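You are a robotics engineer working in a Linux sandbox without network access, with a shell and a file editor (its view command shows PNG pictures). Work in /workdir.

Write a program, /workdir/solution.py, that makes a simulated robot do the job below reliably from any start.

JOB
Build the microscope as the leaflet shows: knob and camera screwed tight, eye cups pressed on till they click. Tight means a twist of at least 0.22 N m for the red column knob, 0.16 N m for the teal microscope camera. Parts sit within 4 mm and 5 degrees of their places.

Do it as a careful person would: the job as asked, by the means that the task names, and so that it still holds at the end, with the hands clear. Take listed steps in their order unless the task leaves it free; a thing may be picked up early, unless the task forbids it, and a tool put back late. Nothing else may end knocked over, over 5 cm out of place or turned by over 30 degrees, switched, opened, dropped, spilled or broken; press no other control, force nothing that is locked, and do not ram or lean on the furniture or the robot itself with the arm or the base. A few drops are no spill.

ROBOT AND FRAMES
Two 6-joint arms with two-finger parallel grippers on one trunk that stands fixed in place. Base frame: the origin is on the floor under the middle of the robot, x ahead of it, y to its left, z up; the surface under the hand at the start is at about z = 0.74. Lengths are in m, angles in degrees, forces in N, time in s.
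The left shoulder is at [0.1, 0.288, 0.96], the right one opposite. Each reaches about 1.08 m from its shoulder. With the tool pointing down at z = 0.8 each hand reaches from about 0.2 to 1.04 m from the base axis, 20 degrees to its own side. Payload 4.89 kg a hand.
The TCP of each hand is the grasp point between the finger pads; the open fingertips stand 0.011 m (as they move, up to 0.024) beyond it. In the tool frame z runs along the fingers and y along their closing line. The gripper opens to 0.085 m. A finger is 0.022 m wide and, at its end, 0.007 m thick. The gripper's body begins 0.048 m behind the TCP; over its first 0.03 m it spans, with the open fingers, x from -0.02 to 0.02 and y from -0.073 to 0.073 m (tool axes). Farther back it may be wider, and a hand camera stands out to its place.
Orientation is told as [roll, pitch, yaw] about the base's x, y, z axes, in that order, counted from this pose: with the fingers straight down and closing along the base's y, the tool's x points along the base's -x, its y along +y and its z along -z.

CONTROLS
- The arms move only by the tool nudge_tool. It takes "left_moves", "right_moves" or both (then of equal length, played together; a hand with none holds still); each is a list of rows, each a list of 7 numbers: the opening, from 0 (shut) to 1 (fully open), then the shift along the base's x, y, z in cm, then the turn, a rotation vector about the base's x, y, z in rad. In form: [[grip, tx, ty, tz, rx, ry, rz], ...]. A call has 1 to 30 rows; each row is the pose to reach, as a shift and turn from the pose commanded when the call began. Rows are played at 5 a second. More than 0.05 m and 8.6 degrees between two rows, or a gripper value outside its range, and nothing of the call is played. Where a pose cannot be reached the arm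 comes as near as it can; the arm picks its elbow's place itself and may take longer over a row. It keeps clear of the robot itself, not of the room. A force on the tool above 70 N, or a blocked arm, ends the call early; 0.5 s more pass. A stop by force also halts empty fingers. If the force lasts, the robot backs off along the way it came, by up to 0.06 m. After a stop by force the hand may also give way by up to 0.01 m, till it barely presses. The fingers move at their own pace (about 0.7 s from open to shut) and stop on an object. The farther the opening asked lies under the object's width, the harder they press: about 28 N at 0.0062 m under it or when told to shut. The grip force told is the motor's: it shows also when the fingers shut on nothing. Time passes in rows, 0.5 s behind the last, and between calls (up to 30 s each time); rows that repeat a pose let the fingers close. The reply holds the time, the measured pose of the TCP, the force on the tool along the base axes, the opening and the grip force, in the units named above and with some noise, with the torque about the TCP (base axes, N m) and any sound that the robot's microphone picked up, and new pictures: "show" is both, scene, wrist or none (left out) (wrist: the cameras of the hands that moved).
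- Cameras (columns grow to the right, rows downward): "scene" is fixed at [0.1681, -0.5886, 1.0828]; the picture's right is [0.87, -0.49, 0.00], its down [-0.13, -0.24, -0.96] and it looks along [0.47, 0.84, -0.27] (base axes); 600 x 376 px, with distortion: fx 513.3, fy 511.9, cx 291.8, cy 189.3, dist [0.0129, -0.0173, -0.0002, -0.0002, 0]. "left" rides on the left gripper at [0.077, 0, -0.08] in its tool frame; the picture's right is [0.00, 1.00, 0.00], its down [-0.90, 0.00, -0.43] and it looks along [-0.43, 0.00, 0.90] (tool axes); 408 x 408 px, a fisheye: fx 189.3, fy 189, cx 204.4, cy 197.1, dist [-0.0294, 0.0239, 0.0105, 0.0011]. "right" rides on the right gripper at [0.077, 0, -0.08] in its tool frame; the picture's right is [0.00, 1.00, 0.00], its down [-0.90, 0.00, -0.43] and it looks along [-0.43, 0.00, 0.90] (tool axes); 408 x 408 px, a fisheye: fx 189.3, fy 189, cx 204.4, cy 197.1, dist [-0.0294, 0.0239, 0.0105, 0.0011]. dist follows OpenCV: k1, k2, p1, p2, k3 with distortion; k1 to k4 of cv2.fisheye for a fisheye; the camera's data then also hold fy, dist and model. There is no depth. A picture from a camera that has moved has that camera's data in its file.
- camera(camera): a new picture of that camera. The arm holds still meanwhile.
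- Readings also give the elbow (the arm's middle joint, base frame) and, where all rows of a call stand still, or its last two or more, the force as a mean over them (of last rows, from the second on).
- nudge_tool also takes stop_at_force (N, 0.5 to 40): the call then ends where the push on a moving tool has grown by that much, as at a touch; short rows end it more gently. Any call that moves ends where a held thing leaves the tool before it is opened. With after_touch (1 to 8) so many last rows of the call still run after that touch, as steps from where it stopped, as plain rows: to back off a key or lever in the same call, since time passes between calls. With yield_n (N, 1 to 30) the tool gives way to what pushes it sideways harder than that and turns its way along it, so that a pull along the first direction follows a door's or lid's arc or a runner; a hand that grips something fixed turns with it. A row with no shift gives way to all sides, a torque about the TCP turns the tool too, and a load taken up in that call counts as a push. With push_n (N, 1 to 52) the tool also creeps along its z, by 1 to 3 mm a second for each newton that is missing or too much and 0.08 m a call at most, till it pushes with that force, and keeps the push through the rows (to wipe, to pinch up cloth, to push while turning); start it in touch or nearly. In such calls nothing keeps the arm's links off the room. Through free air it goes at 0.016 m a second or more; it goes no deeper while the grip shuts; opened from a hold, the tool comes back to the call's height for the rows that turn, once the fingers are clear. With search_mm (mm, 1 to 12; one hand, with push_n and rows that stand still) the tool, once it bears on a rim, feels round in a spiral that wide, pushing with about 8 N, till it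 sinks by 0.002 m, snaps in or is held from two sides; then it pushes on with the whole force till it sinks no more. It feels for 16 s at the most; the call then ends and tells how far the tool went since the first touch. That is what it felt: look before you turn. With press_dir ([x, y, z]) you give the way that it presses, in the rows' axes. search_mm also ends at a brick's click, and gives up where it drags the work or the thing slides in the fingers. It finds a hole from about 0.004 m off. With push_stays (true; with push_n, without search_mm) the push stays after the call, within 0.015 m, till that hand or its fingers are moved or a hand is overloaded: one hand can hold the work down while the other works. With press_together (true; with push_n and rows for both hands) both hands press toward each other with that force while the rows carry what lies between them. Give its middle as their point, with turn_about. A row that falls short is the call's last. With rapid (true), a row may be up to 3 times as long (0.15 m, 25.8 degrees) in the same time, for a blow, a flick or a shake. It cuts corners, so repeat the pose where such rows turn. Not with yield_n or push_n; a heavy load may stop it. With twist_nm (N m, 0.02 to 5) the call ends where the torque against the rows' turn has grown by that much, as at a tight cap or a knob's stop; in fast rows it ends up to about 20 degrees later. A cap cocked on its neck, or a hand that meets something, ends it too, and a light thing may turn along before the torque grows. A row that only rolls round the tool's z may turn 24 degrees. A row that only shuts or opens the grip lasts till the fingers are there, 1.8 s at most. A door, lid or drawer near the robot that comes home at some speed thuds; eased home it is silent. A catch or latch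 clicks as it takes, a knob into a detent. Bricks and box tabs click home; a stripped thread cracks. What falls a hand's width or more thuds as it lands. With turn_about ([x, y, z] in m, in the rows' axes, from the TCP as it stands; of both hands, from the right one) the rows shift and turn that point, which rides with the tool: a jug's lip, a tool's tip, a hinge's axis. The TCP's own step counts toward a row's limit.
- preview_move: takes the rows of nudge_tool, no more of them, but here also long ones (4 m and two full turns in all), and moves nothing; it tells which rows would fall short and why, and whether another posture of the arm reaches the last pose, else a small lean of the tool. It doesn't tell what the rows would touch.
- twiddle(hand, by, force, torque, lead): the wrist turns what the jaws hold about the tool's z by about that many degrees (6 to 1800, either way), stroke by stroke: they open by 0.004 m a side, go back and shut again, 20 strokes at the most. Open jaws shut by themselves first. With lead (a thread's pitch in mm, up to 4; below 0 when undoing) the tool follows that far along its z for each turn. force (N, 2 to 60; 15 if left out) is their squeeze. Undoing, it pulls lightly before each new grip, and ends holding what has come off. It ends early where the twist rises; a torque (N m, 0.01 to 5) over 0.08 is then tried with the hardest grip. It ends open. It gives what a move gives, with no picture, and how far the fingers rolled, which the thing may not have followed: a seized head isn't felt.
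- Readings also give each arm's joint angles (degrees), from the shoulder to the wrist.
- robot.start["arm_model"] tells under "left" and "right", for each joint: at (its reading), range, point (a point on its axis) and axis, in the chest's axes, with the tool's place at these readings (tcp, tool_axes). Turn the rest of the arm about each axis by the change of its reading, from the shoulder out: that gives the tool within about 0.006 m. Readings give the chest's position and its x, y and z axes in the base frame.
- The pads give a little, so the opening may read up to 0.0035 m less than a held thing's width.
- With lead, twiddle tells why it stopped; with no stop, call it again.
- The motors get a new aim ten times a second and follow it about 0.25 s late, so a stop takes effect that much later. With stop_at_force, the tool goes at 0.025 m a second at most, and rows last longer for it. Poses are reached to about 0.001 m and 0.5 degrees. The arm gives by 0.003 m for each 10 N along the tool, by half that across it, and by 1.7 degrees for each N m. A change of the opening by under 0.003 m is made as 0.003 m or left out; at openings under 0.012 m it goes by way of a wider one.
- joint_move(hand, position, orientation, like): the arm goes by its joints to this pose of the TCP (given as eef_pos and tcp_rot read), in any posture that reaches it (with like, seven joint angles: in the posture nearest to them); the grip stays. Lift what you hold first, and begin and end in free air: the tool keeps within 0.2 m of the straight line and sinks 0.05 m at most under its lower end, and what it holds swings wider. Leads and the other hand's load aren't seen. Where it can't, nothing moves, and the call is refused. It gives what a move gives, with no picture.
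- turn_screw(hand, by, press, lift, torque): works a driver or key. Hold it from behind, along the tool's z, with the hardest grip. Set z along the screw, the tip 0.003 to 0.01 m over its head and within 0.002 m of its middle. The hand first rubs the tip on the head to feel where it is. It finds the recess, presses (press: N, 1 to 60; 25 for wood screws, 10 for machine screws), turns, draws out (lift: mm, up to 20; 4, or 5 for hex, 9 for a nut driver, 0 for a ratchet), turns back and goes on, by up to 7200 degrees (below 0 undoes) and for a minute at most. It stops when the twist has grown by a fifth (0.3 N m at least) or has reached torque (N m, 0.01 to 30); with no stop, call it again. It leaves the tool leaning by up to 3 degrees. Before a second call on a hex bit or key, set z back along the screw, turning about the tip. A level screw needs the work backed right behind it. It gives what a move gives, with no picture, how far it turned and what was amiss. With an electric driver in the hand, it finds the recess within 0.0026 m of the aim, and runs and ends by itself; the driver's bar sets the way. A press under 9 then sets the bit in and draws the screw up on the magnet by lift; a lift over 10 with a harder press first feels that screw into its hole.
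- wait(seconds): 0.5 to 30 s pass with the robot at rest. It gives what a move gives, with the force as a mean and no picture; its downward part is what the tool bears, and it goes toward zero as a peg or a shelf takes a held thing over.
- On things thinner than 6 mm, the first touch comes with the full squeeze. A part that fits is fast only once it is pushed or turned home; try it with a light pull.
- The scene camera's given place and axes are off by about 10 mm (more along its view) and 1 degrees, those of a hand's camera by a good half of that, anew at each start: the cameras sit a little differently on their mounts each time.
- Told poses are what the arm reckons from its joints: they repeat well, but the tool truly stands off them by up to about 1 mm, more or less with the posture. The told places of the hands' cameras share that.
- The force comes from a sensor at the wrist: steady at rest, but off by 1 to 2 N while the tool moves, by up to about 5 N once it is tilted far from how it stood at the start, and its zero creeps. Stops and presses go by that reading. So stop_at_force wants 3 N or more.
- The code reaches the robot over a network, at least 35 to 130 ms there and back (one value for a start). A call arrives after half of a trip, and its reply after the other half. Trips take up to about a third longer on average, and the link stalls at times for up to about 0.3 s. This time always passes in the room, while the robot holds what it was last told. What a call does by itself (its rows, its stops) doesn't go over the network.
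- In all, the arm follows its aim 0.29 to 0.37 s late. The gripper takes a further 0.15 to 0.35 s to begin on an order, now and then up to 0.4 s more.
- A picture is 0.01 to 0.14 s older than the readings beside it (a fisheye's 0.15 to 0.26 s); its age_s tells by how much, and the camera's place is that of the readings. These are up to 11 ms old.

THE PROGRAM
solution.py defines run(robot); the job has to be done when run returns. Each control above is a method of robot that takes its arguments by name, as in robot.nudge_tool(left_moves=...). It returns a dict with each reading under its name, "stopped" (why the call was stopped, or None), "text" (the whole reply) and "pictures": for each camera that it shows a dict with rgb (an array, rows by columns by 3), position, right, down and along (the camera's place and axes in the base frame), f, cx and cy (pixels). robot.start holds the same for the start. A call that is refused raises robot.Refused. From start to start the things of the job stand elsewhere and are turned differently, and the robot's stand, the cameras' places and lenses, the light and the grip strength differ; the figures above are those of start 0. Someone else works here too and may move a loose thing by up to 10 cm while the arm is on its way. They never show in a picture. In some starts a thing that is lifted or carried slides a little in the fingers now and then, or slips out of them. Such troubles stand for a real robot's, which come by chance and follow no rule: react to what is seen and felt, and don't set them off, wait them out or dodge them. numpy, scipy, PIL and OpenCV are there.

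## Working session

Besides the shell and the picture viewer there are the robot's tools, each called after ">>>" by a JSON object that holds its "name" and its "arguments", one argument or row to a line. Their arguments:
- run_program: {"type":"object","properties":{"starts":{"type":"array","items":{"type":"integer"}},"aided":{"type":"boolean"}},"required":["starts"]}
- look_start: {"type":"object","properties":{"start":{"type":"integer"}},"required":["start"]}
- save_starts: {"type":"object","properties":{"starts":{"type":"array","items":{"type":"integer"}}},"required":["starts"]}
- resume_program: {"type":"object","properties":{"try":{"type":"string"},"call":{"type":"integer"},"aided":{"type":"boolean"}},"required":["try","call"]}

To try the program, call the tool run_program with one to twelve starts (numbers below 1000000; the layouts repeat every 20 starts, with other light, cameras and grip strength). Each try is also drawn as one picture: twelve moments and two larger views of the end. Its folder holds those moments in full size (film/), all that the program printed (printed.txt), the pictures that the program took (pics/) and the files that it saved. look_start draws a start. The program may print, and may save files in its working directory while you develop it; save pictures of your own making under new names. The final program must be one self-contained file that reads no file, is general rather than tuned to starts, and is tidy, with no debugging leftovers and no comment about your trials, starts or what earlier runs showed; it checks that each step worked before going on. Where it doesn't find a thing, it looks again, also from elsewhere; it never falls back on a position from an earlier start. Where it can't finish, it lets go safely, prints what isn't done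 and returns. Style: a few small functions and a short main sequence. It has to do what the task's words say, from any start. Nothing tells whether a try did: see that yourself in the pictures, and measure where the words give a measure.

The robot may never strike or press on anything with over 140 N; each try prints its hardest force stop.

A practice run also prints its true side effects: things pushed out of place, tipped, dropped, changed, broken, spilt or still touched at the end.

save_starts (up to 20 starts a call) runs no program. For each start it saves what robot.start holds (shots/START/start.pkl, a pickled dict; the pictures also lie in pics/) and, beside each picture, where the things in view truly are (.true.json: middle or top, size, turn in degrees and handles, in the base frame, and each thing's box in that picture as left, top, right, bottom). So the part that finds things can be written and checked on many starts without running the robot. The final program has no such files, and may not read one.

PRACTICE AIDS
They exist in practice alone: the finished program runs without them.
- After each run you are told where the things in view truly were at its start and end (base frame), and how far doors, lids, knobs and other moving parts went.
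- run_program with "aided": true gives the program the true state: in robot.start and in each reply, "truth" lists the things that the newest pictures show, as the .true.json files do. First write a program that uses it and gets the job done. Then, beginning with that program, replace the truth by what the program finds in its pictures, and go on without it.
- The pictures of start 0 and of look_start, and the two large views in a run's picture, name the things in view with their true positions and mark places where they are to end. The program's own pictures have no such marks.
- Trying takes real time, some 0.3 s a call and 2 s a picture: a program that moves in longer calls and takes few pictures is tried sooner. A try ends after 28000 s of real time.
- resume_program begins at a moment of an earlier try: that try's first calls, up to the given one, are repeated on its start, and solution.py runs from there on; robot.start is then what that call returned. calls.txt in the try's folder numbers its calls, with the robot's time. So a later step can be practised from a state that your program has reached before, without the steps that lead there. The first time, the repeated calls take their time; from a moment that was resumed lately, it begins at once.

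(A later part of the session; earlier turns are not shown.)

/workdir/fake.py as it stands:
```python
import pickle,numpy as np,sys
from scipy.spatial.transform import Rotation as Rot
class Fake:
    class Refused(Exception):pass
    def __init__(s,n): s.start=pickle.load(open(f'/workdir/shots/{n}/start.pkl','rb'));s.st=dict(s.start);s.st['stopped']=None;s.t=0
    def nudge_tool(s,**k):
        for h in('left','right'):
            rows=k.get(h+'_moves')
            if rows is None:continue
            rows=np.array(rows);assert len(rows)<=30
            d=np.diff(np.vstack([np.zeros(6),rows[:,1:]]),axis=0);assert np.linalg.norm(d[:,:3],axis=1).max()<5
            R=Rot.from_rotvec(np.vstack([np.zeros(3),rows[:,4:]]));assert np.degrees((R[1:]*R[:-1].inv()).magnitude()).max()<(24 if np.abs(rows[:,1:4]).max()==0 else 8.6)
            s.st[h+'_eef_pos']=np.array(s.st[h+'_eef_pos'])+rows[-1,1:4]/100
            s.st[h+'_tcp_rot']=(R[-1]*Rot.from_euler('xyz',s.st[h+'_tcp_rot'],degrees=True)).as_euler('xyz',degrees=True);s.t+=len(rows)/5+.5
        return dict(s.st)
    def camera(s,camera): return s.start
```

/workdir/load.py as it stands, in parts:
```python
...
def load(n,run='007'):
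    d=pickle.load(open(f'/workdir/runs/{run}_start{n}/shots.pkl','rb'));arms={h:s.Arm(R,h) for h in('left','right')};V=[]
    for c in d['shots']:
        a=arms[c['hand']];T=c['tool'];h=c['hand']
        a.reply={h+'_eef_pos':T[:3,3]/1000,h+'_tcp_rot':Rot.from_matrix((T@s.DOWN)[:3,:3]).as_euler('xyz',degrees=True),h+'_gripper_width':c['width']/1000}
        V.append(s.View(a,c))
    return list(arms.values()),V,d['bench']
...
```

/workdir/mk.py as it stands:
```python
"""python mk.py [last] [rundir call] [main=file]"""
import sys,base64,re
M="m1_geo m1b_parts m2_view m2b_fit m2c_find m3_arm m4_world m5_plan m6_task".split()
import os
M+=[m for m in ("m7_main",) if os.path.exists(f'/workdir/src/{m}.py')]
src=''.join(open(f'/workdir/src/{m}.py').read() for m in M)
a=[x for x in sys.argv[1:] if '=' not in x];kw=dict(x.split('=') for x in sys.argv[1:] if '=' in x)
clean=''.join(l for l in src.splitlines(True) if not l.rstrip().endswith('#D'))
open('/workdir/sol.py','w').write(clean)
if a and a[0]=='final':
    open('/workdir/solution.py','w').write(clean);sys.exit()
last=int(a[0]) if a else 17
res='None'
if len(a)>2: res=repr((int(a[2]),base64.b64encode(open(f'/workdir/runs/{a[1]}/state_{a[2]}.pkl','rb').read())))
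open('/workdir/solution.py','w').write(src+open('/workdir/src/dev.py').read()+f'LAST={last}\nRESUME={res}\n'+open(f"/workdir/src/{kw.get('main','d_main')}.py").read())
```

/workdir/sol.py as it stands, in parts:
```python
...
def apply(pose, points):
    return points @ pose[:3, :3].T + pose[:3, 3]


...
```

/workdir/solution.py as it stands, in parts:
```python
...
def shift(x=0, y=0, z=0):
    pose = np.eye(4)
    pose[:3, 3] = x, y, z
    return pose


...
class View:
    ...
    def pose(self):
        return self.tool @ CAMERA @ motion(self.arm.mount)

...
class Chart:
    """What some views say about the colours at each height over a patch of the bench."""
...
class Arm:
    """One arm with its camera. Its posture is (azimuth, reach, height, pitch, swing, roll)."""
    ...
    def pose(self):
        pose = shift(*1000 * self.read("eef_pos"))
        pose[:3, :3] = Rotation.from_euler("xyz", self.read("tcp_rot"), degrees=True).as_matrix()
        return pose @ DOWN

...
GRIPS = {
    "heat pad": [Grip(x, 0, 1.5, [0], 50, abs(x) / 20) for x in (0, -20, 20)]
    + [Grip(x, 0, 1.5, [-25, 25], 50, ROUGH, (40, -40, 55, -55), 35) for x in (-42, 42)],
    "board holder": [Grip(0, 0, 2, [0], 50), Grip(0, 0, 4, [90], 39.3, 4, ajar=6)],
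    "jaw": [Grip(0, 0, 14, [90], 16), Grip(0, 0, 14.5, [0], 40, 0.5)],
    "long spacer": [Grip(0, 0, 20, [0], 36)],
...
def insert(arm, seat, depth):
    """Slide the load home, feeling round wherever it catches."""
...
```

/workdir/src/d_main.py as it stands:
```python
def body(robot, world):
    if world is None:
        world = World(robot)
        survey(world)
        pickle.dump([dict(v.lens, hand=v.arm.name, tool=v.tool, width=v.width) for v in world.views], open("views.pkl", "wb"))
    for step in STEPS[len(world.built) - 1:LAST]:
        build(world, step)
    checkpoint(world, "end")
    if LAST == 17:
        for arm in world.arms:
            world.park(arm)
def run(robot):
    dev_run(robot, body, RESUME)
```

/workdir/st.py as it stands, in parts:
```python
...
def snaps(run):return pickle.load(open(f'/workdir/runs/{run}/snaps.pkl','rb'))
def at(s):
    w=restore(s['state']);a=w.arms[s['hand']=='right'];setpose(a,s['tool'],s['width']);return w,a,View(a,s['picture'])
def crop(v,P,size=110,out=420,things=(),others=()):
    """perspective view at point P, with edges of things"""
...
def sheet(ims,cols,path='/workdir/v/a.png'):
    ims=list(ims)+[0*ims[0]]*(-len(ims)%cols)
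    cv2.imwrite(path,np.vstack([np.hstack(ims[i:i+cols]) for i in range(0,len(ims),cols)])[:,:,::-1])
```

```bash
cd /workdir && export OMP_NUM_THREADS=1 OPENBLAS_NUM_THREADS=1 && cat > smoke.py <<'EOF'
"""offline smoke test of solution.py with a kinematic robot and no vision"""
import sys,os,pickle,numpy as np,importlib.util
D=f'/tmp/smoke{sys.argv[1]}'
sys.path.insert(0,'/workdir');os.makedirs(D,exist_ok=True);os.chdir(D)
import fake
spec=importlib.util.spec_from_file_location('S','/workdir/solution.py');S=importlib.util.module_from_spec(spec);spec.loader.exec_module(S)
n=int(sys.argv[1]);W=pickle.load(open('/workdir/worlds.pkl','rb'))[n];T=W['things'];ARMS=[];rng=np.random.default_rng(0);P=float(sys.argv[2]) if len(sys.argv)>2 else 0
init=S.Arm.__init__
def __init__(self,*a):init(self,*a);ARMS.append(self)
S.Arm.__init__=__init__
class F(fake.Fake):
    def wait(s,**k):return dict(s.st,text='')
    def nudge_tool(s,**k):
        r=super().nudge_tool(**k);stop=None
        for h,a in zip(('left','right'),ARMS):
            if k.get(h+'_moves'):
                o=k[h+'_moves'][-1][0]*.085;s.st[h+'_gripper_width']=o if o>.0059 or not a.grasp else a.grasp.width/1000
                if a.load and rng.random()<P/4:s.st[h+'_gripper_width']=0
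        if k.get('twist_nm') and rng.random()<.3:stop='torque'
        return dict(s.st,text='snap',time=s.t,stopped=stop)
S.locate=lambda *a,**k:.8 if rng.random()>P else .1
S.calibrate=lambda *a,**k:0
S.adjust=lambda *a,**k:.8
used=[]
S.find_bench=lambda v:W['bench']
def find(self,thing,others):
    for i,(k,Q) in enumerate(T):
        if k==thing.name and not any(o.name==k and (np.linalg.norm(o.pose[:3,3]-Q[:3,3])<5 or o.pose[2,3]>745 and i==[j for j,t in enumerate(T) if t[0]==k][0]) for o in others):thing.pose=Q;return .8
    thing.pose=W['bench']@S.shift(30,-520+70*len(used));used.append(-1);return .8
def guesses(self,thing,*a):yield .5,dict(T)[thing.name]
S.Chart.find=find;S.Chart.guesses=guesses
S.run(F(n))
EOF
cat >> src/d_main.py <<'EOF'
_build = build
def build(world, step):
    if step.part == "eye cup" and world.built[-1].name == "eye cup":
        GRIPS["eye cup"][0] = GRIPS["eye cup"][0]._replace(cost=9)
    _build(world, step)
EOF
python mk.py 17; (python smoke.py 2 & python smoke.py 12 0.04; wait); grep -a -E "TROUBLE|Error|Defeat|FERRY|again" /tmp/smoke2/log.txt /tmp/smoke12/log.txt | cut -c1-170; tail -n 2 /tmp/smoke2/log.txt /tmp/smoke12/log.txt
```

```text
heat pad: something is not where it was
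heat pad: something is not where it was
heat pad: something is not where it was
long spacer: something is not where it was
ring light: the ring light slipped out of the hand
short spacer: something is not where it was
knob: the knob slipped out of the hand
head: something is not where it was
calls 504 cpu 64
ne 1292, in dev_run
    body(_R, world)
    ~~~~^^^^^^^^^^^
  File "/workdir/solution.py", line 1306, in body
    build(world, step)
    ~~~~~^^^^^^^^^^^^^
  File "/workdir/solution.py", line 1317, in build
    _build(world, step)
    ~~~~~~^^^^^^^^^^^^^
  File "/workdir/solution.py", line 1224, in build
    attempt(world, step)
    ~~~~~~~^^^^^^^^^^^^^
  File "/workdir/solution.py", line 1198, in attempt
    raise Defeat(f"the {step.part} is out of reach")
S.Defeat: the eye cup is out of reach

calls 278 cpu 82
/tmp/smoke2/log.txt: 106    0.0 plan 5.46 left [0.00 21.10 26.90 -7.85 -7.85 -89.75] 28.20 FERRY
/tmp/smoke2/log.txt: 166    0.0 plan 4.10 left [-5.94 0.00 28.73 0.00 -20.00 0.00] 33.60 FERRY
/tmp/smoke2/log.txt:    raise Defeat(f"the {step.part} is out of reach")
/tmp/smoke2/log.txt:S.Defeat: the eye cup is out of reach
/tmp/smoke12/log.txt:  37    0.0 TROUBLE something is not where it was
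/tmp/smoke12/log.txt:  46    0.0 again adapter 0.80 [0.00 0.00 0.00 0.00 0.00 0.00]
/tmp/smoke12/log.txt:  48    0.0 TROUBLE something is not where it was
/tmp/smoke12/log.txt:  57    0.0 again zoom body 0.80 [0.00 0.00 0.00 0.00 0.00 0.00]
/tmp/smoke12/log.txt:  66    0.0 again eye cup 0.80 [0.00 0.00 0.00 0.00 0.00 0.00]
/tmp/smoke12/log.txt:  68    0.0 TROUBLE something is not where it was
/tmp/smoke12/log.txt:  78    0.0 again knob 0.80 [0.00 0.00 0.00 0.00 0.00 0.00]
/tmp/smoke12/log.txt: 136    0.0 TROUBLE something is not where it was
/tmp/smoke12/log.txt: 145    0.0 again eyepiece 0.80 [0.00 0.00 0.00 0.00 0.00 0.00]
/tmp/smoke12/log.txt: 154    0.0 again eye cup 0.80 [0.00 0.00 0.00 0.00 0.00 0.00]
/tmp/smoke12/log.txt: 183  358.6 TROUBLE the ring light slipped out of the hand
/tmp/smoke12/log.txt: 192    0.0 again ring light 0.80 [251.49 186.51 0.00 0.00 0.00 78.00]
/tmp/smoke12/log.txt: 226    0.0 TROUBLE something is not where it was
/tmp/smoke12/log.txt: 235    0.0 again eye cup 0.80 [0.00 0.00 0.00 0.00 0.00 0.00]
/tmp/smoke12/log.txt: 288  563.3 TROUBLE the knob slipped out of the hand
/tmp/smoke12/log.txt: 297    0.0 again knob 0.80 [-122.97 77.97 0.00 0.00 0.00 97.00]
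/tmp/smoke12/log.txt: 353    0.0 TROUBLE something is not where it was
/tmp/smoke12/log.txt: 362    0.0 again head 0.80 [0.00 0.00 0.00 0.00 0.00 0.00]
==> /tmp/smoke2/log.txt <==
S.Defeat: the eye cup is out of reach


==> /tmp/smoke12/log.txt <==
 503    0.0 released 0.80 [0.00 0.00 0.00 0.00 0.00 0.00]
 503    0.0 CHECKPOINT end
```

>>> {"name": "run_program", "arguments": {
  "starts": [101,102,104,112]
}}

```text
start 101: the program ran to its end; ended at 1516 s after 558 calls; force stops 0; side effects: ms cup0 is still touched; picture: runs/014_start101/film.png
truly, at the start (base frame, m): microscope base middle [0.653, 0.303, 0.84], turned -85.0 degrees; white heat pad middle [0.76, 0.15, 0.744], turned -164.0 degrees; blue board holder middle [0.502, 0.549, 0.746], turned -159.0 degrees; beige jaw middle [0.469, 0.654, 0.752], turned -5.0 degrees; beige jaw middle [0.497, 0.394, 0.752], turned -90.0 degrees; long spacer middle [0.482, 0.331, 0.76], turned 155.0 degrees; ring light middle [0.652, 0.626, 0.754], turned 7.0 degrees; focus arm middle [0.695, 0.48, 0.765], turned -88.0 degrees; short spacer middle [0.49, -0.063, 0.751], turned 22.0 degrees; zoom body middle [0.629, 0.132, 0.782], turned -117.0 degrees; binocular head middle [0.704, 0.006, 0.77], turned -33.0 degrees; eyepiece middle [0.781, -0.113, 0.764], turned -41.0 degrees; eyepiece middle [0.669, -0.129, 0.764], turned -107.0 degrees; camera adapter middle [0.54, 0.164, 0.761], turned 47.0 degrees; red column knob middle [0.543, 0.061, 0.748], turned -75.0 degrees; rubber eye cup middle [0.589, -0.123, 0.747], turned -129.0 degrees
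truly, at the end (base frame, m): microscope base middle [0.653, 0.303, 0.84], turned -85.0 degrees; white heat pad middle [0.618, 0.3, 0.762], turned 95.0 degrees; blue board holder middle [0.618, 0.301, 0.772], turned 95.0 degrees; beige jaw middle [0.615, 0.329, 0.778], turned -85.0 degrees; beige jaw middle [0.62, 0.273, 0.778], turned -86.0 degrees; ring light middle [0.665, 0.304, 0.842], turned -85.0 degrees; focus arm middle [0.668, 0.304, 0.881], turned -85.0 degrees; zoom body middle [0.619, 0.3, 0.883], turned 95.0 degrees; binocular head middle [0.613, 0.299, 0.945], turned -85.0 degrees; eyepiece middle [0.58, 0.327, 0.972], turned 28.0 degrees; eyepiece middle [0.585, 0.266, 0.972], turned -108.0 degrees; camera adapter middle [0.54, 0.164, 0.761], turned 47.0 degrees; rubber eye cup middle [0.555, 0.323, 1.012], turned -135.0 degrees; rubber eye cup middle [0.573, 0.265, 0.994], turned -139.0 degrees; teal microscope camera middle [0.602, -0.008, 0.759], turned 97.0 degrees
heat pad: the heat pad did not go in
heat pad: the heat pad did not go in
heat pad: the heat pad did not go in
heat pad: the heat pad did not go in
heat pad: something is not where it was
eyepiece: something is not where it was
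eye cup: the eye cup did not go in
eye cup: the eye cup did not go in
eye cup: the eye cup did not go in
eye cup: the eye cup did not go in
eye cup: the eye cup did not go in
eye cup: the eye cup did not go in
eye cup: the eye cup did not go in
eye cup: the eye cup did not go in
Traceback (most recent call last):
  File "solution.py", line 1292, in dev_run
    body(_R, world)
    ~~~~^^^^^^^^^^^
  File "solution.py", line 1306, in body
    build(world, step)
    ~~~~~^^^^^^^^^^^^^
  File "solution.py", line 1317, in build
    _build(world, step)
    ~~~~~~^^^^^^^^^^^^^
  File "solution.py", line 1230, in build
    raise Defeat(f"the {step.part} could not be fitted")
<run_path>.Defeat: the eye cup could not be fitted

calls 558 cpu 127

start 102: the program ran to its end; ended at 814 s after 322 calls; force stops 0; side effects: none; picture: runs/014_start102/film.png
truly, at the start (base frame, m): microscope base middle [0.719, 0.249, 0.84], turned -95.0 degrees; white heat pad middle [0.859, 0.079, 0.744], turned 35.0 degrees; blue board holder middle [0.624, 0.533, 0.746], turned 49.0 degrees; beige jaw middle [0.723, 0.561, 0.752], turned -178.0 degrees; beige jaw middle [0.617, 0.638, 0.752], turned -178.0 degrees; long spacer middle [0.578, 0.406, 0.76], turned 53.0 degrees; ring light middle [0.844, 0.564, 0.754], turned 179.0 degrees; focus arm middle [0.738, 0.408, 0.765], turned -87.0 degrees; short spacer middle [0.589, 0.112, 0.751], turned -134.0 degrees; zoom body middle [0.582, 0.024, 0.782], turned 173.0 degrees; binocular head middle [0.947, -0.124, 0.77], turned 41.0 degrees; eyepiece middle [0.683, -0.044, 0.764], turned -142.0 degrees; eyepiece middle [0.557, -0.121, 0.764], turned -119.0 degrees; camera adapter middle [0.761, 0.047, 0.761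], turned 1.0 degrees; red column knob middle [0.83, -0.148, 0.748], turned -158.0 degrees; rubber eye cup middle [0.542, 0.18, 0.747], turned 119.0 degrees
truly, at the end (base frame, m): microscope base middle [0.718, 0.249, 0.84], turned -95.0 degrees; white heat pad middle [0.684, 0.252, 0.762], turned 85.0 degrees; blue board holder middle [0.683, 0.252, 0.772], turned 85.0 degrees; beige jaw middle [0.681, 0.224, 0.778], turned 85.0 degrees; beige jaw middle [0.686, 0.28, 0.778], turned 85.0 degrees; long spacer middle [0.793, 0.242, 0.808], turned -5.0 degrees; ring light middle [0.73, 0.247, 0.842], turned -95.0 degrees; focus arm middle [0.734, 0.247, 0.881], turned -95.0 degrees; zoom body middle [0.589, -0.045, 0.768], turned -148.0 degrees; binocular head middle [0.947, -0.124, 0.77], turned 41.0 degrees; eyepiece middle [0.683, -0.044, 0.764], turned -142.0 degrees; eyepiece middle [0.557, -0.121, 0.764], turned -119.0 degrees; camera adapter middle [0.761, 0.047, 0.761], turned 1.0 degrees; rubber eye cup middle [0.542, 0.18, 0.747], turned 119.0 degrees; rubber eye cup middle [0.899, 0.264, 0.747], turned -76.0 degrees; teal microscope camera middle [0.696, 0.077, 0.759], turned 25.0 degrees
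long spacer: the long spacer did not go in
ring light: the ring light slipped out of the hand
knob: the knob slipped out of the hand
zoom body: the zoom body slipped out of the hand
e "solution.py", line 1306, in body
    build(world, step)
    ~~~~~^^^^^^^^^^^^^
  File "solution.py", line 1317, in build
    _build(world, step)
    ~~~~~~^^^^^^^^^^^^^
  File "solution.py", line 1223, in build
    tidy(world)
    ~~~~^^^^^^^
  File "solution.py", line 1214, in tidy
    find_again(world, thing)
    ~~~~~~~~~~^^^^^^^^^^^^^^
  File "solution.py", line 801, in find_again
    raise Defeat(f"the {thing.name} is not to be found")
<run_path>.Defeat: the zoom body is not to be found

calls 322 cpu 116

start 104: the program ran to its end; ended at 1148 s after 478 calls; force stops 0; side effects: none; picture: runs/014_start104/film.png
truly, at the start (base frame, m): microscope base middle [0.591, 0.344, 0.84], turned -94.0 degrees; white heat pad middle [0.695, 0.165, 0.744], turned -91.0 degrees; blue board holder middle [0.458, 0.546, 0.746], turned -61.0 degrees; beige jaw middle [0.466, 0.671, 0.752], turned 0.0 degrees; beige jaw middle [0.408, 0.382, 0.752], turned 111.0 degrees; long spacer middle [0.506, -0.076, 0.76], turned 16.0 degrees; ring light middle [0.796, 0.681, 0.754], turned 79.0 degrees; focus arm middle [0.632, 0.515, 0.765], turned -78.0 degrees; short spacer middle [0.383, 0.132, 0.751], turned -168.0 degrees; zoom body middle [0.589, 0.186, 0.782], turned -109.0 degrees; binocular head middle [0.81, -0.007, 0.77], turned 30.0 degrees; eyepiece middle [0.489, 0.049, 0.764], turned -19.0 degrees; eyepiece middle [0.688, -0.039, 0.764], turned 29.0 degrees; camera adapter middle [0.414, 0.231, 0.761], turned 160.0 degrees; red column knob middle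 [0.546, 0.008, 0.748], turned 168.0 degrees; rubber eye cup middle [0.423, 0.005, 0.747], turned 147.0 degrees
truly, at the end (base frame, m): microscope base middle [0.591, 0.344, 0.84], turned -94.0 degrees; white heat pad middle [0.557, 0.347, 0.762], turned 86.0 degrees; blue board holder middle [0.557, 0.347, 0.772], turned -94.0 degrees; beige jaw middle [0.559, 0.375, 0.778], turned -95.0 degrees; beige jaw middle [0.555, 0.319, 0.778], turned 86.0 degrees; long spacer middle [0.666, 0.338, 0.808], turned -4.0 degrees; ring light middle [0.603, 0.343, 0.842], turned -95.0 degrees; focus arm middle [0.607, 0.343, 0.881], turned -95.0 degrees; short spacer middle [0.666, 0.338, 0.917], turned 175.0 degrees; zoom body middle [0.557, 0.347, 0.883], turned -95.0 degrees; binocular head middle [0.551, 0.347, 0.945], turned -95.0 degrees; eyepiece middle [0.518, 0.319, 0.972], turned 20.0 degrees; eyepiece middle [0.523, 0.381, 0.972], turned 85.0 degrees; camera adapter middle [0.575, 0.345, 0.969], turned 164.0 degrees; red column knob middle [0.666, 0.339, 0.936], turned -34.0 degrees; rubber eye cup middle [0.505, 0.32, 0.994], turned -174.0 degrees
eye cup: the eye cup did not go in
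eye cup: the eye cup did not go in
^^^
  File "solution.py", line 1224, in build
    attempt(world, step)
    ~~~~~~~^^^^^^^^^^^^^
  File "solution.py", line 1204, in attempt
    fit_load(world, plan.arm, step, aim(world, plan.arm, host, inv(host.pose) @ plan.target, step.depth))
    ~~~~~~~~^^^^^^^^^^^^^^^^^^^^^^^^^^^^^^^^^^^^^^^^^^^^^^^^^^^^^^^^^^^^^^^^^^^^^^^^^^^^^^^^^^^^^^^^^^^^^
  File "solution.py", line 1169, in fit_load
    raise Defeat(f"the {part.name} did not get tight")
<run_path>.Defeat: the camera did not get tight

calls 478 cpu 103

start 112: the program ran to its end; ended at 304 s after 116 calls; force stops 0; side effects: none; picture: runs/014_start112/film.png
truly, at the start (base frame, m): microscope base middle [0.794, -0.388, 0.84], turned 45.0 degrees; white heat pad middle [0.686, -0.568, 0.744], turned 41.0 degrees; blue board holder middle [0.754, -0.159, 0.746], turned -169.0 degrees; beige jaw middle [0.816, -0.062, 0.752], turned -131.0 degrees; beige jaw middle [0.901, -0.013, 0.752], turned 137.0 degrees; long spacer middle [0.496, -0.526, 0.76], turned 153.0 degrees; ring light middle [1.037, -0.193, 0.754], turned 78.0 degrees; focus arm middle [0.887, -0.252, 0.765], turned -135.0 degrees; short spacer middle [0.397, -0.475, 0.751], turned 43.0 degrees; zoom body middle [0.608, -0.53, 0.782], turned -141.0 degrees; binocular head middle [0.647, -0.735, 0.77], turned 166.0 degrees; eyepiece middle [0.67, -0.219, 0.764], turned 82.0 degrees; eyepiece middle [0.579, -0.369, 0.764], turned 15.0 degrees; camera adapter middle [0.504, -0.439, 0.761], turned -122.0 degrees; red column knob middle [0.618, -0.257, 0.748], turned 97.0 degrees; rubber eye cup middle [0.457, -0.592, 0.747], turned 0.0 degrees
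truly, at the end (base frame, m): microscope base middle [0.794, -0.388, 0.84], turned 45.0 degrees; white heat pad middle [0.819, -0.413, 0.762], turned 45.0 degrees; blue board holder middle [0.819, -0.413, 0.772], turned -135.0 degrees; beige jaw middle [0.839, -0.394, 0.778], turned -135.0 degrees; beige jaw middle [0.8, -0.433, 0.778], turned -135.0 degrees; long spacer middle [0.496, -0.526, 0.76], turned 153.0 degrees; ring light middle [1.037, -0.193, 0.754], turned 78.0 degrees; focus arm middle [0.887, -0.252, 0.765], turned -135.0 degrees; short spacer middle [0.397, -0.475, 0.751], turned 43.0 degrees; zoom body middle [0.608, -0.53, 0.782], turned -141.0 degrees; binocular head middle [0.649, -0.737, 0.77], turned 161.0 degrees; eyepiece middle [0.67, -0.219, 0.764], turned 82.0 degrees; eyepiece middle [0.579, -0.369, 0.764], turned 15.0 degrees; camera adapter middle [0.504, -0.439, 0.761], turned -122.0 degrees; red column knob middle [0.618, -0.257, 0.748], turned 97.0 degrees; rubber eye cup middle [0.457, -0.592, 0.747], turned 0.0 degrees
heat pad: the hand did not get hold of the heat pad
long spacer: the right arm did not get there (None)
long spacer: the right arm did not get there (None)
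long spacer: the right arm did not get there (None)
long spacer: the right arm did not get there (None)
long spacer: the right arm did not get there (None)
long spacer: the right arm did not get there (None)
long spacer: the right arm did not get there (None)
long spacer: the right arm did not get there (None)
Traceback (most recent call last):
  File "solution.py", line 1292, in dev_run
    body(_R, world)
    ~~~~^^^^^^^^^^^
  File "solution.py", line 1306, in body
    build(world, step)
    ~~~~~^^^^^^^^^^^^^
  File "solution.py", line 1317, in build
    _build(world, step)
    ~~~~~~^^^^^^^^^^^^^
  File "solution.py", line 1230, in build
    raise Defeat(f"the {step.part} could not be fitted")
<run_path>.Defeat: the long spacer could not be fitted

calls 116 cpu 63
```

```bash
cd /workdir && grep -v -E "CHECKPOINT|^ *[a-zA-Z~^]" runs/014_start101/log.txt | cut -c1-190 | sed -n 20,62p; echo ......; grep -a -n -E "MISSING|again|STOPPED|HEARD" runs/014_start101/log.txt | cut -c1-200
```

```text
  35  105.3 plan 0.39 left [0.00 0.00 22.59 0.00 0.00 0.00] 50 
  37  128.4 before grasp 0.92 [0.25 0.03 0.00 0.00 0.00 -0.06]
  40  136.3 gripped None 49.90 [42.00] [-0.20 0.60 0.70 -0.04 -0.01 0.05] [-0.36 0.11 -0.31 0.03 -0.10 -0.11]
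  43  143.6 hold 0.33 [0.08 -0.13 0.00 0.00 -0.00 -0.00] 49.90
  43  143.6 hold 0.34 [0.44 -0.04 -0.31 -0.02 -0.04 -0.16] 49.90
  43  143.6 stack 0.59 [-0.12 0.26 0.00 0.00 0.00 -0.02]
  46  148.7 lower -3 at [-0.03 0.76 16.71 -0.30 0.70 -0.23] [0.60 -0.30 0.70 0.06 0.06 0.01] stopped in row 8 (left hand): 
  47  166.1 search [-2.92 0.05 16.01 -0.19 1.00 -1.13] [-3.30 -1.40 9.80 0.45 0.12 0.17] the left tool went since the first touch: [-0.0006, 0.0027, -0.0009]
  48  170.2 lower -3 at [-2.98 1.38 5.01 -0.40 0.70 -0.33] [0.50 -0.20 2.20 0.09 0.04 0.01] stopped in row 17 (left hand):
  49  187.6 search [-4.91 3.08 5.21 -0.10 0.60 -0.63] [-0.70 0.00 7.90 0.40 0.08 0.04] the left tool went since the first touch: [0.0016, 0.002, -0.0001]
  50  189.3 lower -3 at [-4.37 3.45 5.01 -0.30 0.60 -0.13] [0.10 -0.80 1.70 0.10 0.03 0.02] stopped in row 6 (left hand): 
  51  206.8 search [-3.24 5.55 4.80 -0.10 0.20 -0.13] [0.90 1.60 6.20 0.01 0.05 -0.05] the left tool went since the first touch: [0.002, -0.0007, -0.0002]
  52  209.3 lower 33 at [-2.36 4.78 29.80 -0.10 0.10 -0.93] [-0.10 -0.30 -0.80 0.07 0.02 0.02] 
  52  209.3 TROUBLE the heat pad did not go in
  54  215.1 hold 0.10 [0.30 0.06 -0.00 -0.00 -0.00 0.00] 49.90
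  54  215.1 hold 0.29 [-1.55 0.67 -4.79 -0.24 9.68 -0.81] 49.90
  56  218.9 lower -4 at [-0.07 0.49 4.68 -0.12 0.28 0.47] [0.20 -0.20 1.10 0.03 0.05 0.00] stopped in row 8 (left hand): 
  59  222.5 set down False [-6.63 -2.36 0.00 0.00 0.00 -0.20]
  59  222.5 plan 0.39 left [0.00 0.00 22.59 0.00 0.00 0.00] 50 
  61  227.6 before grasp 0.47 [-5.14 -1.27 0.00 0.00 0.00 0.06]
  64  235.4 gripped None 49.90 [41.90] [0.20 0.20 0.50 -0.01 -0.03 0.02] [-0.03 0.18 -0.11 0.12 -0.07 -0.04]
  67  242.8 hold 0.42 [1.06 -0.02 0.00 -0.00 0.00 -0.00] 49.90
  67  242.8 hold 0.44 [2.81 -0.01 -0.27 0.01 0.01 -0.03] 49.90
  67  242.8 stack 0.63 [-0.20 -0.05 0.00 0.00 0.00 -0.02]
  70  247.9 lower -3 at [0.06 0.30 17.20 -0.20 -0.00 0.05] [0.00 0.50 1.90 0.06 0.00 0.01] stopped in row 7 (left hand): 
  71  265.3 search [-2.78 -0.33 15.62 -0.10 0.70 -0.15] [-2.80 -0.70 8.20 0.47 0.16 0.17] the left tool went since the first touch: [-0.0009, 0.0028, -0.0012]
  72  268.4 lower -3 at [-3.00 0.43 7.21 -0.00 0.40 -0.05] [0.60 -0.50 1.80 0.00 0.03 0.03] stopped in row 12 (left hand):
  73  285.8 search [-4.09 -1.92 7.20 0.10 0.10 -0.75] [-0.70 -5.00 10.30 0.20 0.17 0.10] the left tool went since the first touch: [-0.0025, 0.001, 0.0]
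  74  287.7 lower -3 at [-4.64 -1.72 7.00 0.00 0.00 0.15] [0.60 -1.30 1.80 0.10 0.06 0.00] stopped in row 6 (left hand): 
  75  305.1 search [-3.15 -4.33 7.00 0.30 -0.30 0.15] [1.60 -3.30 7.70 0.12 0.12 -0.05] the left tool went since the first touch: [-0.002, -0.0017, -0.0001]
  76  307.4 lower 33 at [-4.39 -4.90 29.30 0.10 -0.30 -0.25] [0.00 0.00 -0.50 0.02 0.03 0.01] 
  76  307.4 TROUBLE the heat pad did not go in
  78  313.2 hold 0.12 [-0.38 0.02 0.00 0.00 -0.00 -0.00] 49.90
  78  313.2 hold 0.22 [0.81 0.52 -6.20 -0.14 4.34 -0.92] 49.90
  80  316.7 lower -4 at [0.05 -0.40 7.20 0.10 0.20 0.30] [0.10 -0.60 1.40 0.08 -0.02 0.03] stopped in row 7 (left hand): 
  83  320.3 set down False [-3.66 -1.46 0.00 0.00 0.00 0.29]
  83  320.3 plan 0.39 left [0.00 0.00 22.59 0.00 0.00 0.00] 50 
  85  324.6 before grasp 0.51 [0.15 -0.20 0.00 0.00 0.00 0.14]
  88  332.4 gripped None 49.90 [42.20] [-0.30 0.10 0.30 0.03 -0.01 0.02] [-0.44 0.42 -0.41 -0.48 -0.14 0.09]
  91  339.7 hold 0.44 [-0.34 -0.14 0.00 0.00 0.00 -0.00] 49.90
  91  339.7 hold 0.43 [-0.42 -0.17 -0.23 0.06 -0.11 0.18] 49.90
  91  339.7 stack 0.66 [0.15 -0.06 0.00 0.00 0.00 0.03]
  94  344.9 lower -3 at [-0.52 -0.47 16.70 -0.10 0.70 0.35] [0.20 -0.20 0.90 0.07 0.07 0.01] stopped in row 8 (left hand): 
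......
99: 133  510.5 MISSING eyepiece 0.32
102: 142  531.7 again eyepiece 0.38 [-0.74 0.44 0.00 0.00 0.00 9.96]
110: 154  569.6 search [6.04 0.56 0.10 0.00 -0.10 -0.12] [-0.20 -0.30 1.50 0.03 -0.01 0.02] the left tool went since the first touch: [0.0004, -0.0057, -0.0175] | stopped in row 3 (left hand): it sank
155: 213  701.5 search [-5.80 0.93 127.11 0.20 0.66 0.36] [0.30 -0.10 1.50 -0.07 0.14 0.02] the left tool went since the first touch: [-0.0049, 0.0002, -0.0158] | stopped in row 3 (left hand): it sank
158: 216  713.1 search [-4.71 0.71 120.57 -0.10 0.86 2.38] [0.00 1.00 1.40 -0.02 0.21 -0.40] the left tool went since the first touch: [0.0017, 0.0002, -0.0056] | stopped in row 3 (left hand): it sank
161: 220  737.2 search [-3.84 1.07 1.76 0.12 0.96 1.49] [-0.40 -1.60 2.00 0.01 0.06 -0.17] the left tool went since the first touch: [0.0001, 0.0002, 0.0] | stopped in row 3 (left hand): it sank and b
257: 381 1141.4 again eyepiece 0.39 [0.44 0.02 0.00 0.00 0.00 65.04]
277: 411 1208.2 HEARD heard: snap | stopped in row 15 (left hand): Fl
```

```bash
cd /workdir && grep -a -E "plan|STOPPED|HEARD|again|TROUBLE|MISSING|search|set down" runs/014_start102/log.txt | cut -c1-260; echo; grep -v -E "CHECKPOINT|^ *[a-zA-Z~^]|found" runs/014_start112/log.txt | cut -c1-200 | sed -n '1,10p;44,60p'
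```

```text
  34   96.7 plan 0.48 left [0.00 0.00 22.59 0.00 0.00 0.00] 50 
  48  143.2 plan 1.34 left [0.00 0.00 23.09 0.00 0.00 0.00] 50 
  62  169.2 plan 1.24 left [-0.00 -3.20 39.98 7.85 -7.85 89.75] 16 
  76  196.7 plan 2.21 left [-0.00 -6.31 40.73 15.69 -15.69 89.00] 16 
  90  225.7 plan 5.06 left [-11.01 0.00 44.79 0.00 -40.00 0.00] 36 
 104  264.4 search [0.85 0.19 4.71 -0.23 -0.30 0.04] [-1.30 -1.10 1.20 0.09 -0.02 0.04] the left tool went since the first touch: [0.0005, 0.0006, 0.0001] | stopped in row 3 (left hand): it sank and bears again, or is held from two sides; the commanded pose is
 106  270.8 search [0.45 -0.08 4.72 -0.23 -0.80 0.04] [1.30 -0.70 2.10 0.08 0.08 0.06] the left tool went since the first touch: [-0.0007, -0.0003, 0.0] | stopped in row 3 (left hand): it sank and bears again, or is held from two sides; the commanded pose is n
 108  289.9 search [0.33 0.32 4.62 -0.08 -0.80 0.47] [8.80 -2.90 4.70 -0.10 0.00 -0.16] the left tool went since the first touch: [-0.0001, 0.0002, 0.0]
 110  299.1 TROUBLE the long spacer did not go in
 117  310.4 set down False [-0.10 -1.54 0.00 0.00 0.00 -0.39]
 117  310.4 plan 5.05 left [-11.01 0.00 44.79 0.00 -40.00 0.00] 36 
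 133  345.6 plan 5.46 left [0.00 21.10 26.90 -7.85 -7.85 -89.75] 28.20 FERRY
 139  373.3 STOPPED stopped in row 4 (left hand): the held thing left the tool; the commanded pose is now the measured one 0.00
 139  373.3 TROUBLE the ring light slipped out of the hand
 148  394.1 again ring light 0.65 [0.62 -4.50 0.00 -0.00 -0.00 -177.43]
 148  394.1 plan 5.49 left [0.00 21.10 26.90 -7.85 -7.85 -89.75] 28.20 FERRY
 161  436.5 set down False [-0.48 0.17 0.00 0.00 0.00 -0.21]
 161  436.5 plan 2.20 left [-0.00 14.90 26.90 7.85 -7.85 89.75] 28.20 
 179  478.3 plan 0.01 left [0.00 56.00 48.08 0.00 0.00 90.00] 44 
 194  508.7 plan 1.10 left [0.00 0.00 28.12 0.00 0.00 0.00] 36 
 208  538.1 plan 4.16 left [-5.94 0.00 28.73 0.00 -20.00 0.00] 33.60 FERRY
 221  561.4 set down False [2.25 -2.00 0.00 0.00 0.00 -0.00]
 221  561.4 plan 0.36 left [0.00 0.00 26.38 0.00 0.00 0.00] 33.60 
 228  573.6 STOPPED heard: thud | stopped in row 5 (left hand): the held thing left the tool; the commanded pose is now the measured one 0.00
 228  573.6 HEARD heard: thud | stopped in row 5 (left hand): the held thing left the tool; the commanded pose is now the measured one
 228  573.6 TROUBLE the knob slipped out of the hand
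 237  592.2 again knob 0.90 [6.23 -10.76 0.00 0.00 0.00 0.01]
 237  592.2 plan 0.00 left [0.00 0.00 26.38 0.00 0.00 0.00] 33.60 
 288  730.9 plan 0.36 left [0.00 0.00 69.92 0.00 0.00 0.00] 56 
 295  747.6 STOPPED stopped in row 4 (left hand): the held thing left the tool; the commanded pose is now the measured one 0.80
 295  747.6 TROUBLE the zoom body slipped out of the hand
 304  766.8 again zoom body 0.09 [4.49 -90.02 0.00 0.00 0.00 26.66]
 313  789.1 again zoom body 0.12 [302.15 203.31 0.00 0.00 0.00 -2.78]
 322  814.0 again zoom body 0.11 [305.80 199.68 0.00 0.00 0.00 9.80]
    find_again(world, thing)
  File "solution.py", line 801, in find_again

  35  105.5 adjust 0.62 [4.10 -2.57 -13.86 -0.12 0.17 0.17]
  35  105.5 plan 2.32 right [22.62 0.00 24.18 0.00 10.00 0.00] 50 
  37  127.4 before grasp 0.90 [0.26 0.17 0.00 0.00 0.00 -0.35]
  40  134.7 gripped None 0.00 [23.30] [-1.00 1.50 4.90 0.06 0.06 0.01] [0.20 -0.63 -1.22 -0.14 0.01 0.13]
  42  138.9 TROUBLE the hand did not get hold of the heat pad
  51  159.5 again heat pad 0.79 [23.69 -82.52 0.00 0.00 0.00 1.74]
  51  159.5 plan 3.68 right [-22.62 0.00 24.18 0.00 -10.00 0.00] 50 
  53  169.7 before grasp 0.87 [-0.02 0.97 0.00 0.00 0.00 -0.14]
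  56  176.7 gripped None 49.90 [28.40] [0.50 -0.10 0.70 -0.01 0.10 -0.01] [-0.30 0.09 -0.72 -0.28 -0.13 -0.34]
  59  181.9 hold 0.91 [-0.49 -0.24 0.00 0.00 -0.00 0.00] 49.90
 108  287.4 released 0.57 [0.00 0.02 0.01 0.00 -0.01 0.14]
 108  287.4 plan 5.03 right [-11.01 0.00 44.79 0.00 -40.00 0.00] 36 
 109  291.5 TROUBLE the right arm did not get there (None)
 109  291.5 plan 5.03 right [-11.01 0.00 44.79 0.00 -40.00 0.00] 36 
 110  293.1 TROUBLE the right arm did not get there (None)
 110  293.1 plan 5.03 right [-11.01 0.00 44.79 0.00 -40.00 0.00] 36 
 111  294.9 TROUBLE the right arm did not get there (None)
 111  294.9 plan 5.03 right [-11.01 0.00 44.79 0.00 -40.00 0.00] 36 
 112  296.8 TROUBLE the right arm did not get there (None)
 112  296.8 plan 5.03 right [-11.01 0.00 44.79 0.00 -40.00 0.00] 36 
 113  298.5 TROUBLE the right arm did not get there (None)
 113  298.5 plan 5.03 right [-11.01 0.00 44.79 0.00 -40.00 0.00] 36 
 114  300.4 TROUBLE the right arm did not get there (None)
 114  300.4 plan 5.03 right [-11.01 0.00 44.79 0.00 -40.00 0.00] 36 
 115  302.2 TROUBLE the right arm did not get there (None)
 115  302.2 plan 5.03 right [-11.01 0.00 44.79 0.00 -40.00 0.00] 36 
 116  303.8 TROUBLE the right arm did not get there (None)
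```

```bash
cd /workdir && export OMP_NUM_THREADS=1 && grep -v -E "CHECKPOINT|^ *[a-zA-Z~^]" runs/014_start101/log.txt | cut -c1-150 | grep -E "plan|hold|lower|search|released free|TROUBLE|press|tight" | sed -n '44,200p' | awk '{$2="";print}' | cut -c1-110 | head -120
```

```text
107  plan 0.39 left [0.00 0.00 22.59 0.00 0.00 0.00] 50
115  hold 0.45 [-0.66 0.47 0.00 0.00 -0.00 0.00] 49.90
115  hold 0.45 [-0.65 0.45 -0.28 -0.15 -0.36 -0.08] 49.90
118  lower -3 at [-0.49 0.51 17.00 -0.00 0.60 0.15] [-0.30 0.00 1.80 0.15 0.03 0.04] stopped in row 8 (left ha
119  search [-3.46 -0.80 16.70 0.29 0.41 2.15] [1.80 -2.30 7.50 0.32 0.03 -0.04] the left tool went since the 
120  lower -3 at [-4.18 -1.41 8.10 0.19 0.60 1.35] [-0.20 -1.10 1.60 0.10 0.03 0.03] stopped in row 14 (left h
121  search [-2.06 -0.69 7.90 0.10 0.20 1.75] [2.20 -1.10 7.40 -0.03 0.04 0.00] the left tool went since the f
122  lower -3 at [-1.98 -1.01 7.90 0.10 0.20 1.05] [0.20 -0.30 1.20 0.00 0.00 0.00] stopped in row 5 (left han
123  search [-0.80 -4.24 7.30 -0.00 0.10 1.65] [1.50 -2.40 7.40 0.07 0.10 -0.07] the left tool went since the 
124  lower 33 at [-1.39 -5.87 30.01 -0.20 -0.00 1.85] [0.00 0.00 -0.10 0.03 0.02 0.02]
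124  TROUBLE the heat pad did not go in
126  hold 0.15 [-0.13 -0.78 0.00 -0.00 -0.00 -0.00] 49.90
126  hold 0.29 [-0.09 -0.37 -3.53 0.18 5.58 1.45] 49.90
128  lower -4 at [0.75 0.17 6.02 -0.30 0.08 0.25] [0.50 0.30 1.50 -0.05 -0.01 0.02] stopped in row 7 (left han
131  plan 0.40 left [0.00 0.00 22.59 0.00 0.00 0.00] 50
133  TROUBLE something is not where it was
142  plan 0.40 left [0.00 0.00 22.59 0.00 0.00 0.00] 50
150  hold 0.48 [-0.01 0.14 -0.00 -0.00 0.00 0.00] 49.90
150  hold 0.48 [0.02 0.12 -0.12 -0.03 -0.01 0.03] 49.90
153  lower -3 at [0.54 0.77 17.60 0.10 -0.10 -0.22] [0.80 -0.10 1.30 -0.03 0.08 0.06] stopped in row 7 (left h
154  search [6.04 0.56 0.10 0.00 -0.10 -0.12] [-0.20 -0.30 1.50 0.03 -0.01 0.02] the left tool went since the 
155  lower -3 at [6.18 0.55 0.10 0.00 -0.20 -0.12] [-0.20 0.10 1.90 0.02 -0.02 0.04] stopped in row 5 (left ha
158  released free 1.00 [0.15 0.27 0.42 -0.15 0.40 0.10]
158  plan 0.34 left [0.00 0.00 23.09 0.00 0.00 0.00] 50
166  hold 0.86 [-0.67 -0.07 0.00 -0.00 -0.00 -0.00] 49.90
166  hold 0.86 [-0.60 -0.01 -0.08 0.19 -0.14 0.05] 49.90
169  lower -3 at [0.18 0.04 0.30 0.00 -0.10 -0.01] [-0.30 0.80 7.30 0.12 0.17 0.13]
172  released free 0.97 [0.50 -0.08 -0.30 -0.16 -0.09 -0.09]
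172  plan 0.01 left [0.00 0.00 38.45 0.00 0.00 90.00] 16
180  hold 0.83 [-0.57 0.04 0.00 -0.00 -0.00 0.00] 16.10
180  hold 0.85 [-0.44 -0.03 -1.04 -0.16 2.01 0.23] 16.10
183  lower -3 at [-0.05 0.35 -0.19 0.02 -0.04 -0.27] [0.20 -0.40 6.90 0.00 0.06 0.02]
186  released free 0.61 [0.21 -0.11 0.21 0.18 0.10 -0.21]
186  plan 0.07 left [0.00 0.00 38.45 0.00 0.00 90.00] 16
194  hold 0.77 [-0.07 -0.15 -0.00 -0.00 0.00 -0.00] 16.10
194  hold 0.83 [0.99 -0.15 -0.54 -0.02 -1.15 -0.04] 16.10
197  lower -3 at [-0.24 -0.25 0.07 0.02 0.06 -0.15] [-1.60 0.50 7.80 -0.05 0.04 0.01]
200  released free 0.68 [-0.01 -0.20 0.17 0.40 0.01 0.22]
200  plan 5.27 left [-11.01 0.00 44.79 0.00 -40.00 0.00] 36
208  hold 0.72 [-0.33 -0.38 0.00 -0.00 0.00 0.00] 35.90
208  hold 0.95 [-0.15 0.46 -3.87 -0.22 5.86 0.17] 35.90
211  lower 136 at [-0.38 0.19 143.16 0.06 -0.34 -0.08] [-0.90 -0.20 1.90 -0.02 -0.01 -0.07] stopped in row 7 (
212  lower -3 at [-0.39 0.14 143.16 0.13 -0.34 -0.11] [-0.90 0.00 2.00 -0.02 -0.03 -0.10] stopped in row 4 (le
213  search [-5.80 0.93 127.11 0.20 0.66 0.36] [0.30 -0.10 1.50 -0.07 0.14 0.02] the left tool went since the 
214  lower 123.11 at [-5.78 0.64 126.84 0.20 0.46 0.36] [0.80 -0.10 1.40 -0.05 0.14 0.06] stopped in row 6 (le
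215  lower -3 at [-5.78 0.64 126.54 0.20 0.46 0.36] [1.30 0.80 1.50 -0.11 0.13 -0.23] stopped in row 4 (left h
216  search [-4.71 0.71 120.57 -0.10 0.86 2.38] [0.00 1.00 1.40 -0.02 0.21 -0.40] the left tool went since the
217  lower 116.57 at [-4.09 0.87 119.63 -0.09 0.46 2.18] [0.00 1.10 7.80 0.01 0.15 -0.45]
219  lower -3 at [-3.81 0.87 1.89 0.05 0.76 1.82] [1.10 0.40 2.60 0.00 0.29 -0.22] stopped in row 12 (left han
220  search [-3.84 1.07 1.76 0.12 0.96 1.49] [-0.40 -1.60 2.00 0.01 0.06 -0.17] the left tool went since the f
223  released free 0.76 [0.04 0.17 -0.83 0.01 -0.08 -0.91]
223  plan 1.21 left [-0.00 14.90 26.90 7.85 -7.85 89.75] 28.20
231  hold 0.72 [-0.18 -0.19 -0.00 -0.00 0.00 -0.00] 28.10
231  hold 0.74 [-0.23 -0.29 -0.04 -0.20 0.16 0.02] 28.10
234  lower 96 at [-0.02 0.07 97.63 0.40 0.39 -0.32] [2.20 -0.90 2.70 0.03 -0.31 0.00]
236  lower -3 at [-0.04 0.48 -0.42 0.60 0.10 -0.27] [0.90 -0.90 5.50 0.07 -0.21 0.01]
239  released free 0.79 [0.08 1.07 -1.66 0.47 -0.05 0.08]
239  plan 0.01 left [0.00 56.00 48.08 0.00 0.00 90.00] 44
247  hold 0.88 [-0.17 0.26 0.00 -0.00 0.00 -0.00] 43.90
247  hold 0.88 [-0.23 0.25 0.05 0.07 0.10 0.03] 43.90
250  lower 68 at [0.53 0.39 69.50 0.00 0.00 0.29] [-1.70 0.40 1.90 0.04 -0.09 0.01]
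251  lower -3 at [0.40 0.19 -0.20 0.10 0.00 0.29] [-1.20 0.20 -1.80 0.02 -0.18 0.00] stopped in row 26 (left h
254  released free 0.83 [0.23 -0.08 -0.68 0.54 0.00 -0.41]
254  plan 0.97 left [0.00 0.00 28.12 0.00 0.00 0.00] 36
262  hold 0.73 [0.23 0.05 -0.00 0.00 0.00 0.00] 35.90
262  hold 0.73 [-0.08 0.04 0.64 0.09 -0.94 0.13] 35.90
265  lower -3 at [-0.11 0.41 0.00 0.10 -0.20 0.09] [-2.60 0.00 6.70 0.02 -0.18 -0.03]
268  released free 0.58 [0.03 -0.03 -0.64 -0.10 -0.15 -0.02]
268  plan 0.00 left [0.00 0.00 26.38 0.00 0.00 0.00] 33.60
276  hold 0.56 [-0.09 0.12 0.00 -0.00 0.00 0.00] 33.50
276  hold 0.70 [0.00 0.08 -1.27 -0.00 2.65 0.00] 33.50
279  lower -1 at [-0.04 0.52 13.27 -0.20 -0.05 -0.11] [-0.10 -0.30 1.30 0.07 0.00 0.01] stopped in row 5 (left
316  tighten 0.04 0.62 87.78 [1.30 0.00 3.40 -0.09 0.31 0.06]
324  tighten 0.35 0.44 120.72 [-2.00 -0.40 2.90 0.18 -0.16 -0.32] stopped in row 7 (left hand): the torque gre
327  released free 0.90 [-0.48 0.29 -0.82 -0.34 -1.12 0.00]
327  plan 0.60 left [0.00 0.00 69.92 0.00 0.00 0.00] 56
335  hold 0.62 [-0.44 -0.09 0.00 -0.00 -0.00 -0.00] 55.90
335  hold 0.66 [-0.71 -0.15 0.37 -0.18 0.31 0.00] 55.90
338  lower 29 at [-0.77 -0.86 29.07 -0.41 0.09 -0.15] [0.00 0.00 -3.10 0.03 0.01 0.00]
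339  lower -3 at [0.04 -0.77 1.07 -0.71 -0.11 -0.15] [-0.30 -0.50 -1.90 0.09 -0.05 0.03] stopped in row 12 (le
342  released free 0.77 [-0.02 -0.19 -1.51 0.37 0.69 0.15]
342  plan 0.27 left [0.00 22.00 26.92 0.00 0.00 90.00] 56
350  hold 0.53 [-0.30 0.23 -0.00 -0.00 0.00 0.00] 55.90
350  hold 0.53 [-0.25 0.15 -0.16 0.15 -0.25 0.21] 55.90
353  lower -3 at [0.05 0.34 0.47 0.07 -0.15 0.02] [-0.20 -0.30 -2.10 0.08 -0.10 0.02] stopped in row 17 (left 
356  released free 0.64 [0.55 -0.01 0.61 -0.12 -0.06 -0.17]
356  plan 0.06 left [0.00 0.00 46.71 0.00 0.00 0.00] 30
364  hold 0.69 [-0.50 0.52 0.00 0.00 0.00 -0.00] 29.10
364  hold 0.64 [0.47 0.54 -1.10 -0.06 0.03 -0.00] 29.10
367  lower -3 at [0.26 -0.11 0.93 0.08 0.06 0.22] [-0.70 0.10 1.00 -0.03 -0.13 -0.07] stopped in row 26 (left 
370  released free 0.67 [0.11 -0.24 0.65 0.14 0.25 -0.00]
370  plan 1.07 left [-3.08 0.00 48.26 0.00 -10.00 0.00] 30
372  TROUBLE something is not where it was
381  plan 1.05 left [-3.08 0.00 48.26 0.00 -10.00 0.00] 30
389  hold 0.59 [-0.51 0.65 0.00 -0.00 -0.00 0.00] 29.90
389  hold 0.64 [-1.08 0.66 0.46 -0.05 1.07 -0.03] 29.90
392  lower -3 at [0.86 0.21 0.86 0.18 -0.19 -0.16] [-1.10 0.00 0.70 -0.02 -0.02 -0.11] stopped in row 27 (left
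395  released free 0.58 [-0.07 0.06 0.17 -0.02 0.48 0.00]
395  plan 0.00 left [0.00 12.50 32.45 0.00 0.00 0.00] 6
403  hold 0.39 [-0.08 0.16 -0.00 -0.00 0.00 0.00] 5.70
403  hold 0.48 [1.02 0.12 -2.89 0.04 1.59 0.01] 5.70
406  lower -1 at [0.05 0.18 -0.06 -0.05 -0.51 0.00] [-1.70 -0.60 3.10 0.08 -0.01 -0.02]
411  press 20 [0.95 -0.76 -2.63] [-3.20 -0.60 2.50 0.08 -0.04 -0.01]
413  released free 0.55 [0.46 -0.26 1.70 0.05 -0.30 -0.00]
413  plan 3.00 left [-6.02 13.80 33.67 0.00 -30.00 0.00] 6
421  hold 0.22 [-0.34 0.32 0.00 -0.00 0.00 -0.00] 2.90
421  hold 0.24 [1.97 -0.40 -0.79 0.14 -3.27 -0.00] 2.90
424  lower -1 at [0.10 0.40 6.63 -0.13 -0.09 -0.13] [-0.60 0.10 1.60 -0.03 -0.02 -0.09] stopped in row 6 (left
425  lower 22 at [-0.26 0.23 21.94 -0.13 0.01 -0.13] [-1.20 -0.10 0.40 -0.04 0.04 -0.14]
425  TROUBLE the eye cup did not go in
427  hold 0.68 [-0.01 -1.30 0.00 -0.00 0.00 -0.00] 3.90
427  hold 0.78 [0.22 -0.96 -0.64 0.67 1.94 -0.27] 3.90
429  lower -4 at [0.22 0.32 0.18 -0.00 -0.10 0.10] [-0.90 -0.70 1.10 0.10 -0.06 0.01] stopped in row 11 (left 
432  plan 3.00 left [-6.02 13.80 33.67 0.00 -30.00 0.00] 6
440  hold 0.22 [-0.18 -0.09 -0.00 0.00 -0.00 -0.00] 3.10
440  hold 0.31 [-1.04 -0.04 0.87 0.09 -1.75 -0.06] 3.10
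443  lower -1 at [1.07 0.59 5.92 0.01 -0.39 0.12] [-1.50 0.40 1.70 -0.02 -0.01 -0.10] stopped in row 7 (left h
444  lower 22 at [1.21 -0.31 21.65 -0.08 -0.29 0.07] [-0.70 0.40 0.10 -0.04 0.06 -0.19]
444  TROUBLE the eye cup did not go in
446  hold 0.60 [-0.29 -0.83 -0.00 -0.00 0.00 -0.00] 4.40
```

```bash
cd /workdir && export OMP_NUM_THREADS=1 && cat > t_sl.py <<'EOF'
import st,sys
from sol import *
ims=[]
for arg in sys.argv[1:]:
    run,n=arg.split(':');S=st.snaps(run);s=[s for s in S if s['n']==int(n)][-1]
    w,a,v=st.at(s);p=a.load
    g,src=s['state']['grasps'][w.arms.index(a)];nominal=a.pose@inv(g[1]);fitted=a.pose@a.hold
    c=apply(nominal,p.points.mean(0));size=2.4*norm(p.points-p.points.mean(0),axis=1).max()+10
    p.pose=nominal;ims.append(st.crop(v,c,size,400,[p]))
    p.pose=fitted;ims.append(st.crop(v,c,size,400,[p]))
st.sheet(ims,4)
EOF
grep -a -E " hold " runs/014_start102/log.txt | cut -c1-100 | sed -n 9,14p; python t_sl.py 014_start101:43 014_start101:208 014_start101:276 014_start102:98 014_start101:403 014_start101:421
```

```text
  98  243.0 hold 0.90 [-0.23 0.30 -0.00 -0.00 0.00 0.00] 36.00
  98  243.0 hold 0.88 [-0.57 0.32 -0.29 0.12 1.54 0.00] 36.00
 112  303.7 hold 0.26 [0.59 0.07 -0.00 -0.00 0.00 -0.00] 36.00
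 112  303.7 hold 0.34 [2.57 0.02 -0.08 -0.02 -2.03 0.09] 36.00
 125  326.4 hold 0.81 [-0.59 0.10 0.00 -0.00 -0.00 0.00] 36.00
 125  326.4 hold 0.83 [-0.78 0.02 0.01 -0.04 0.84 0.16] 36.00
```

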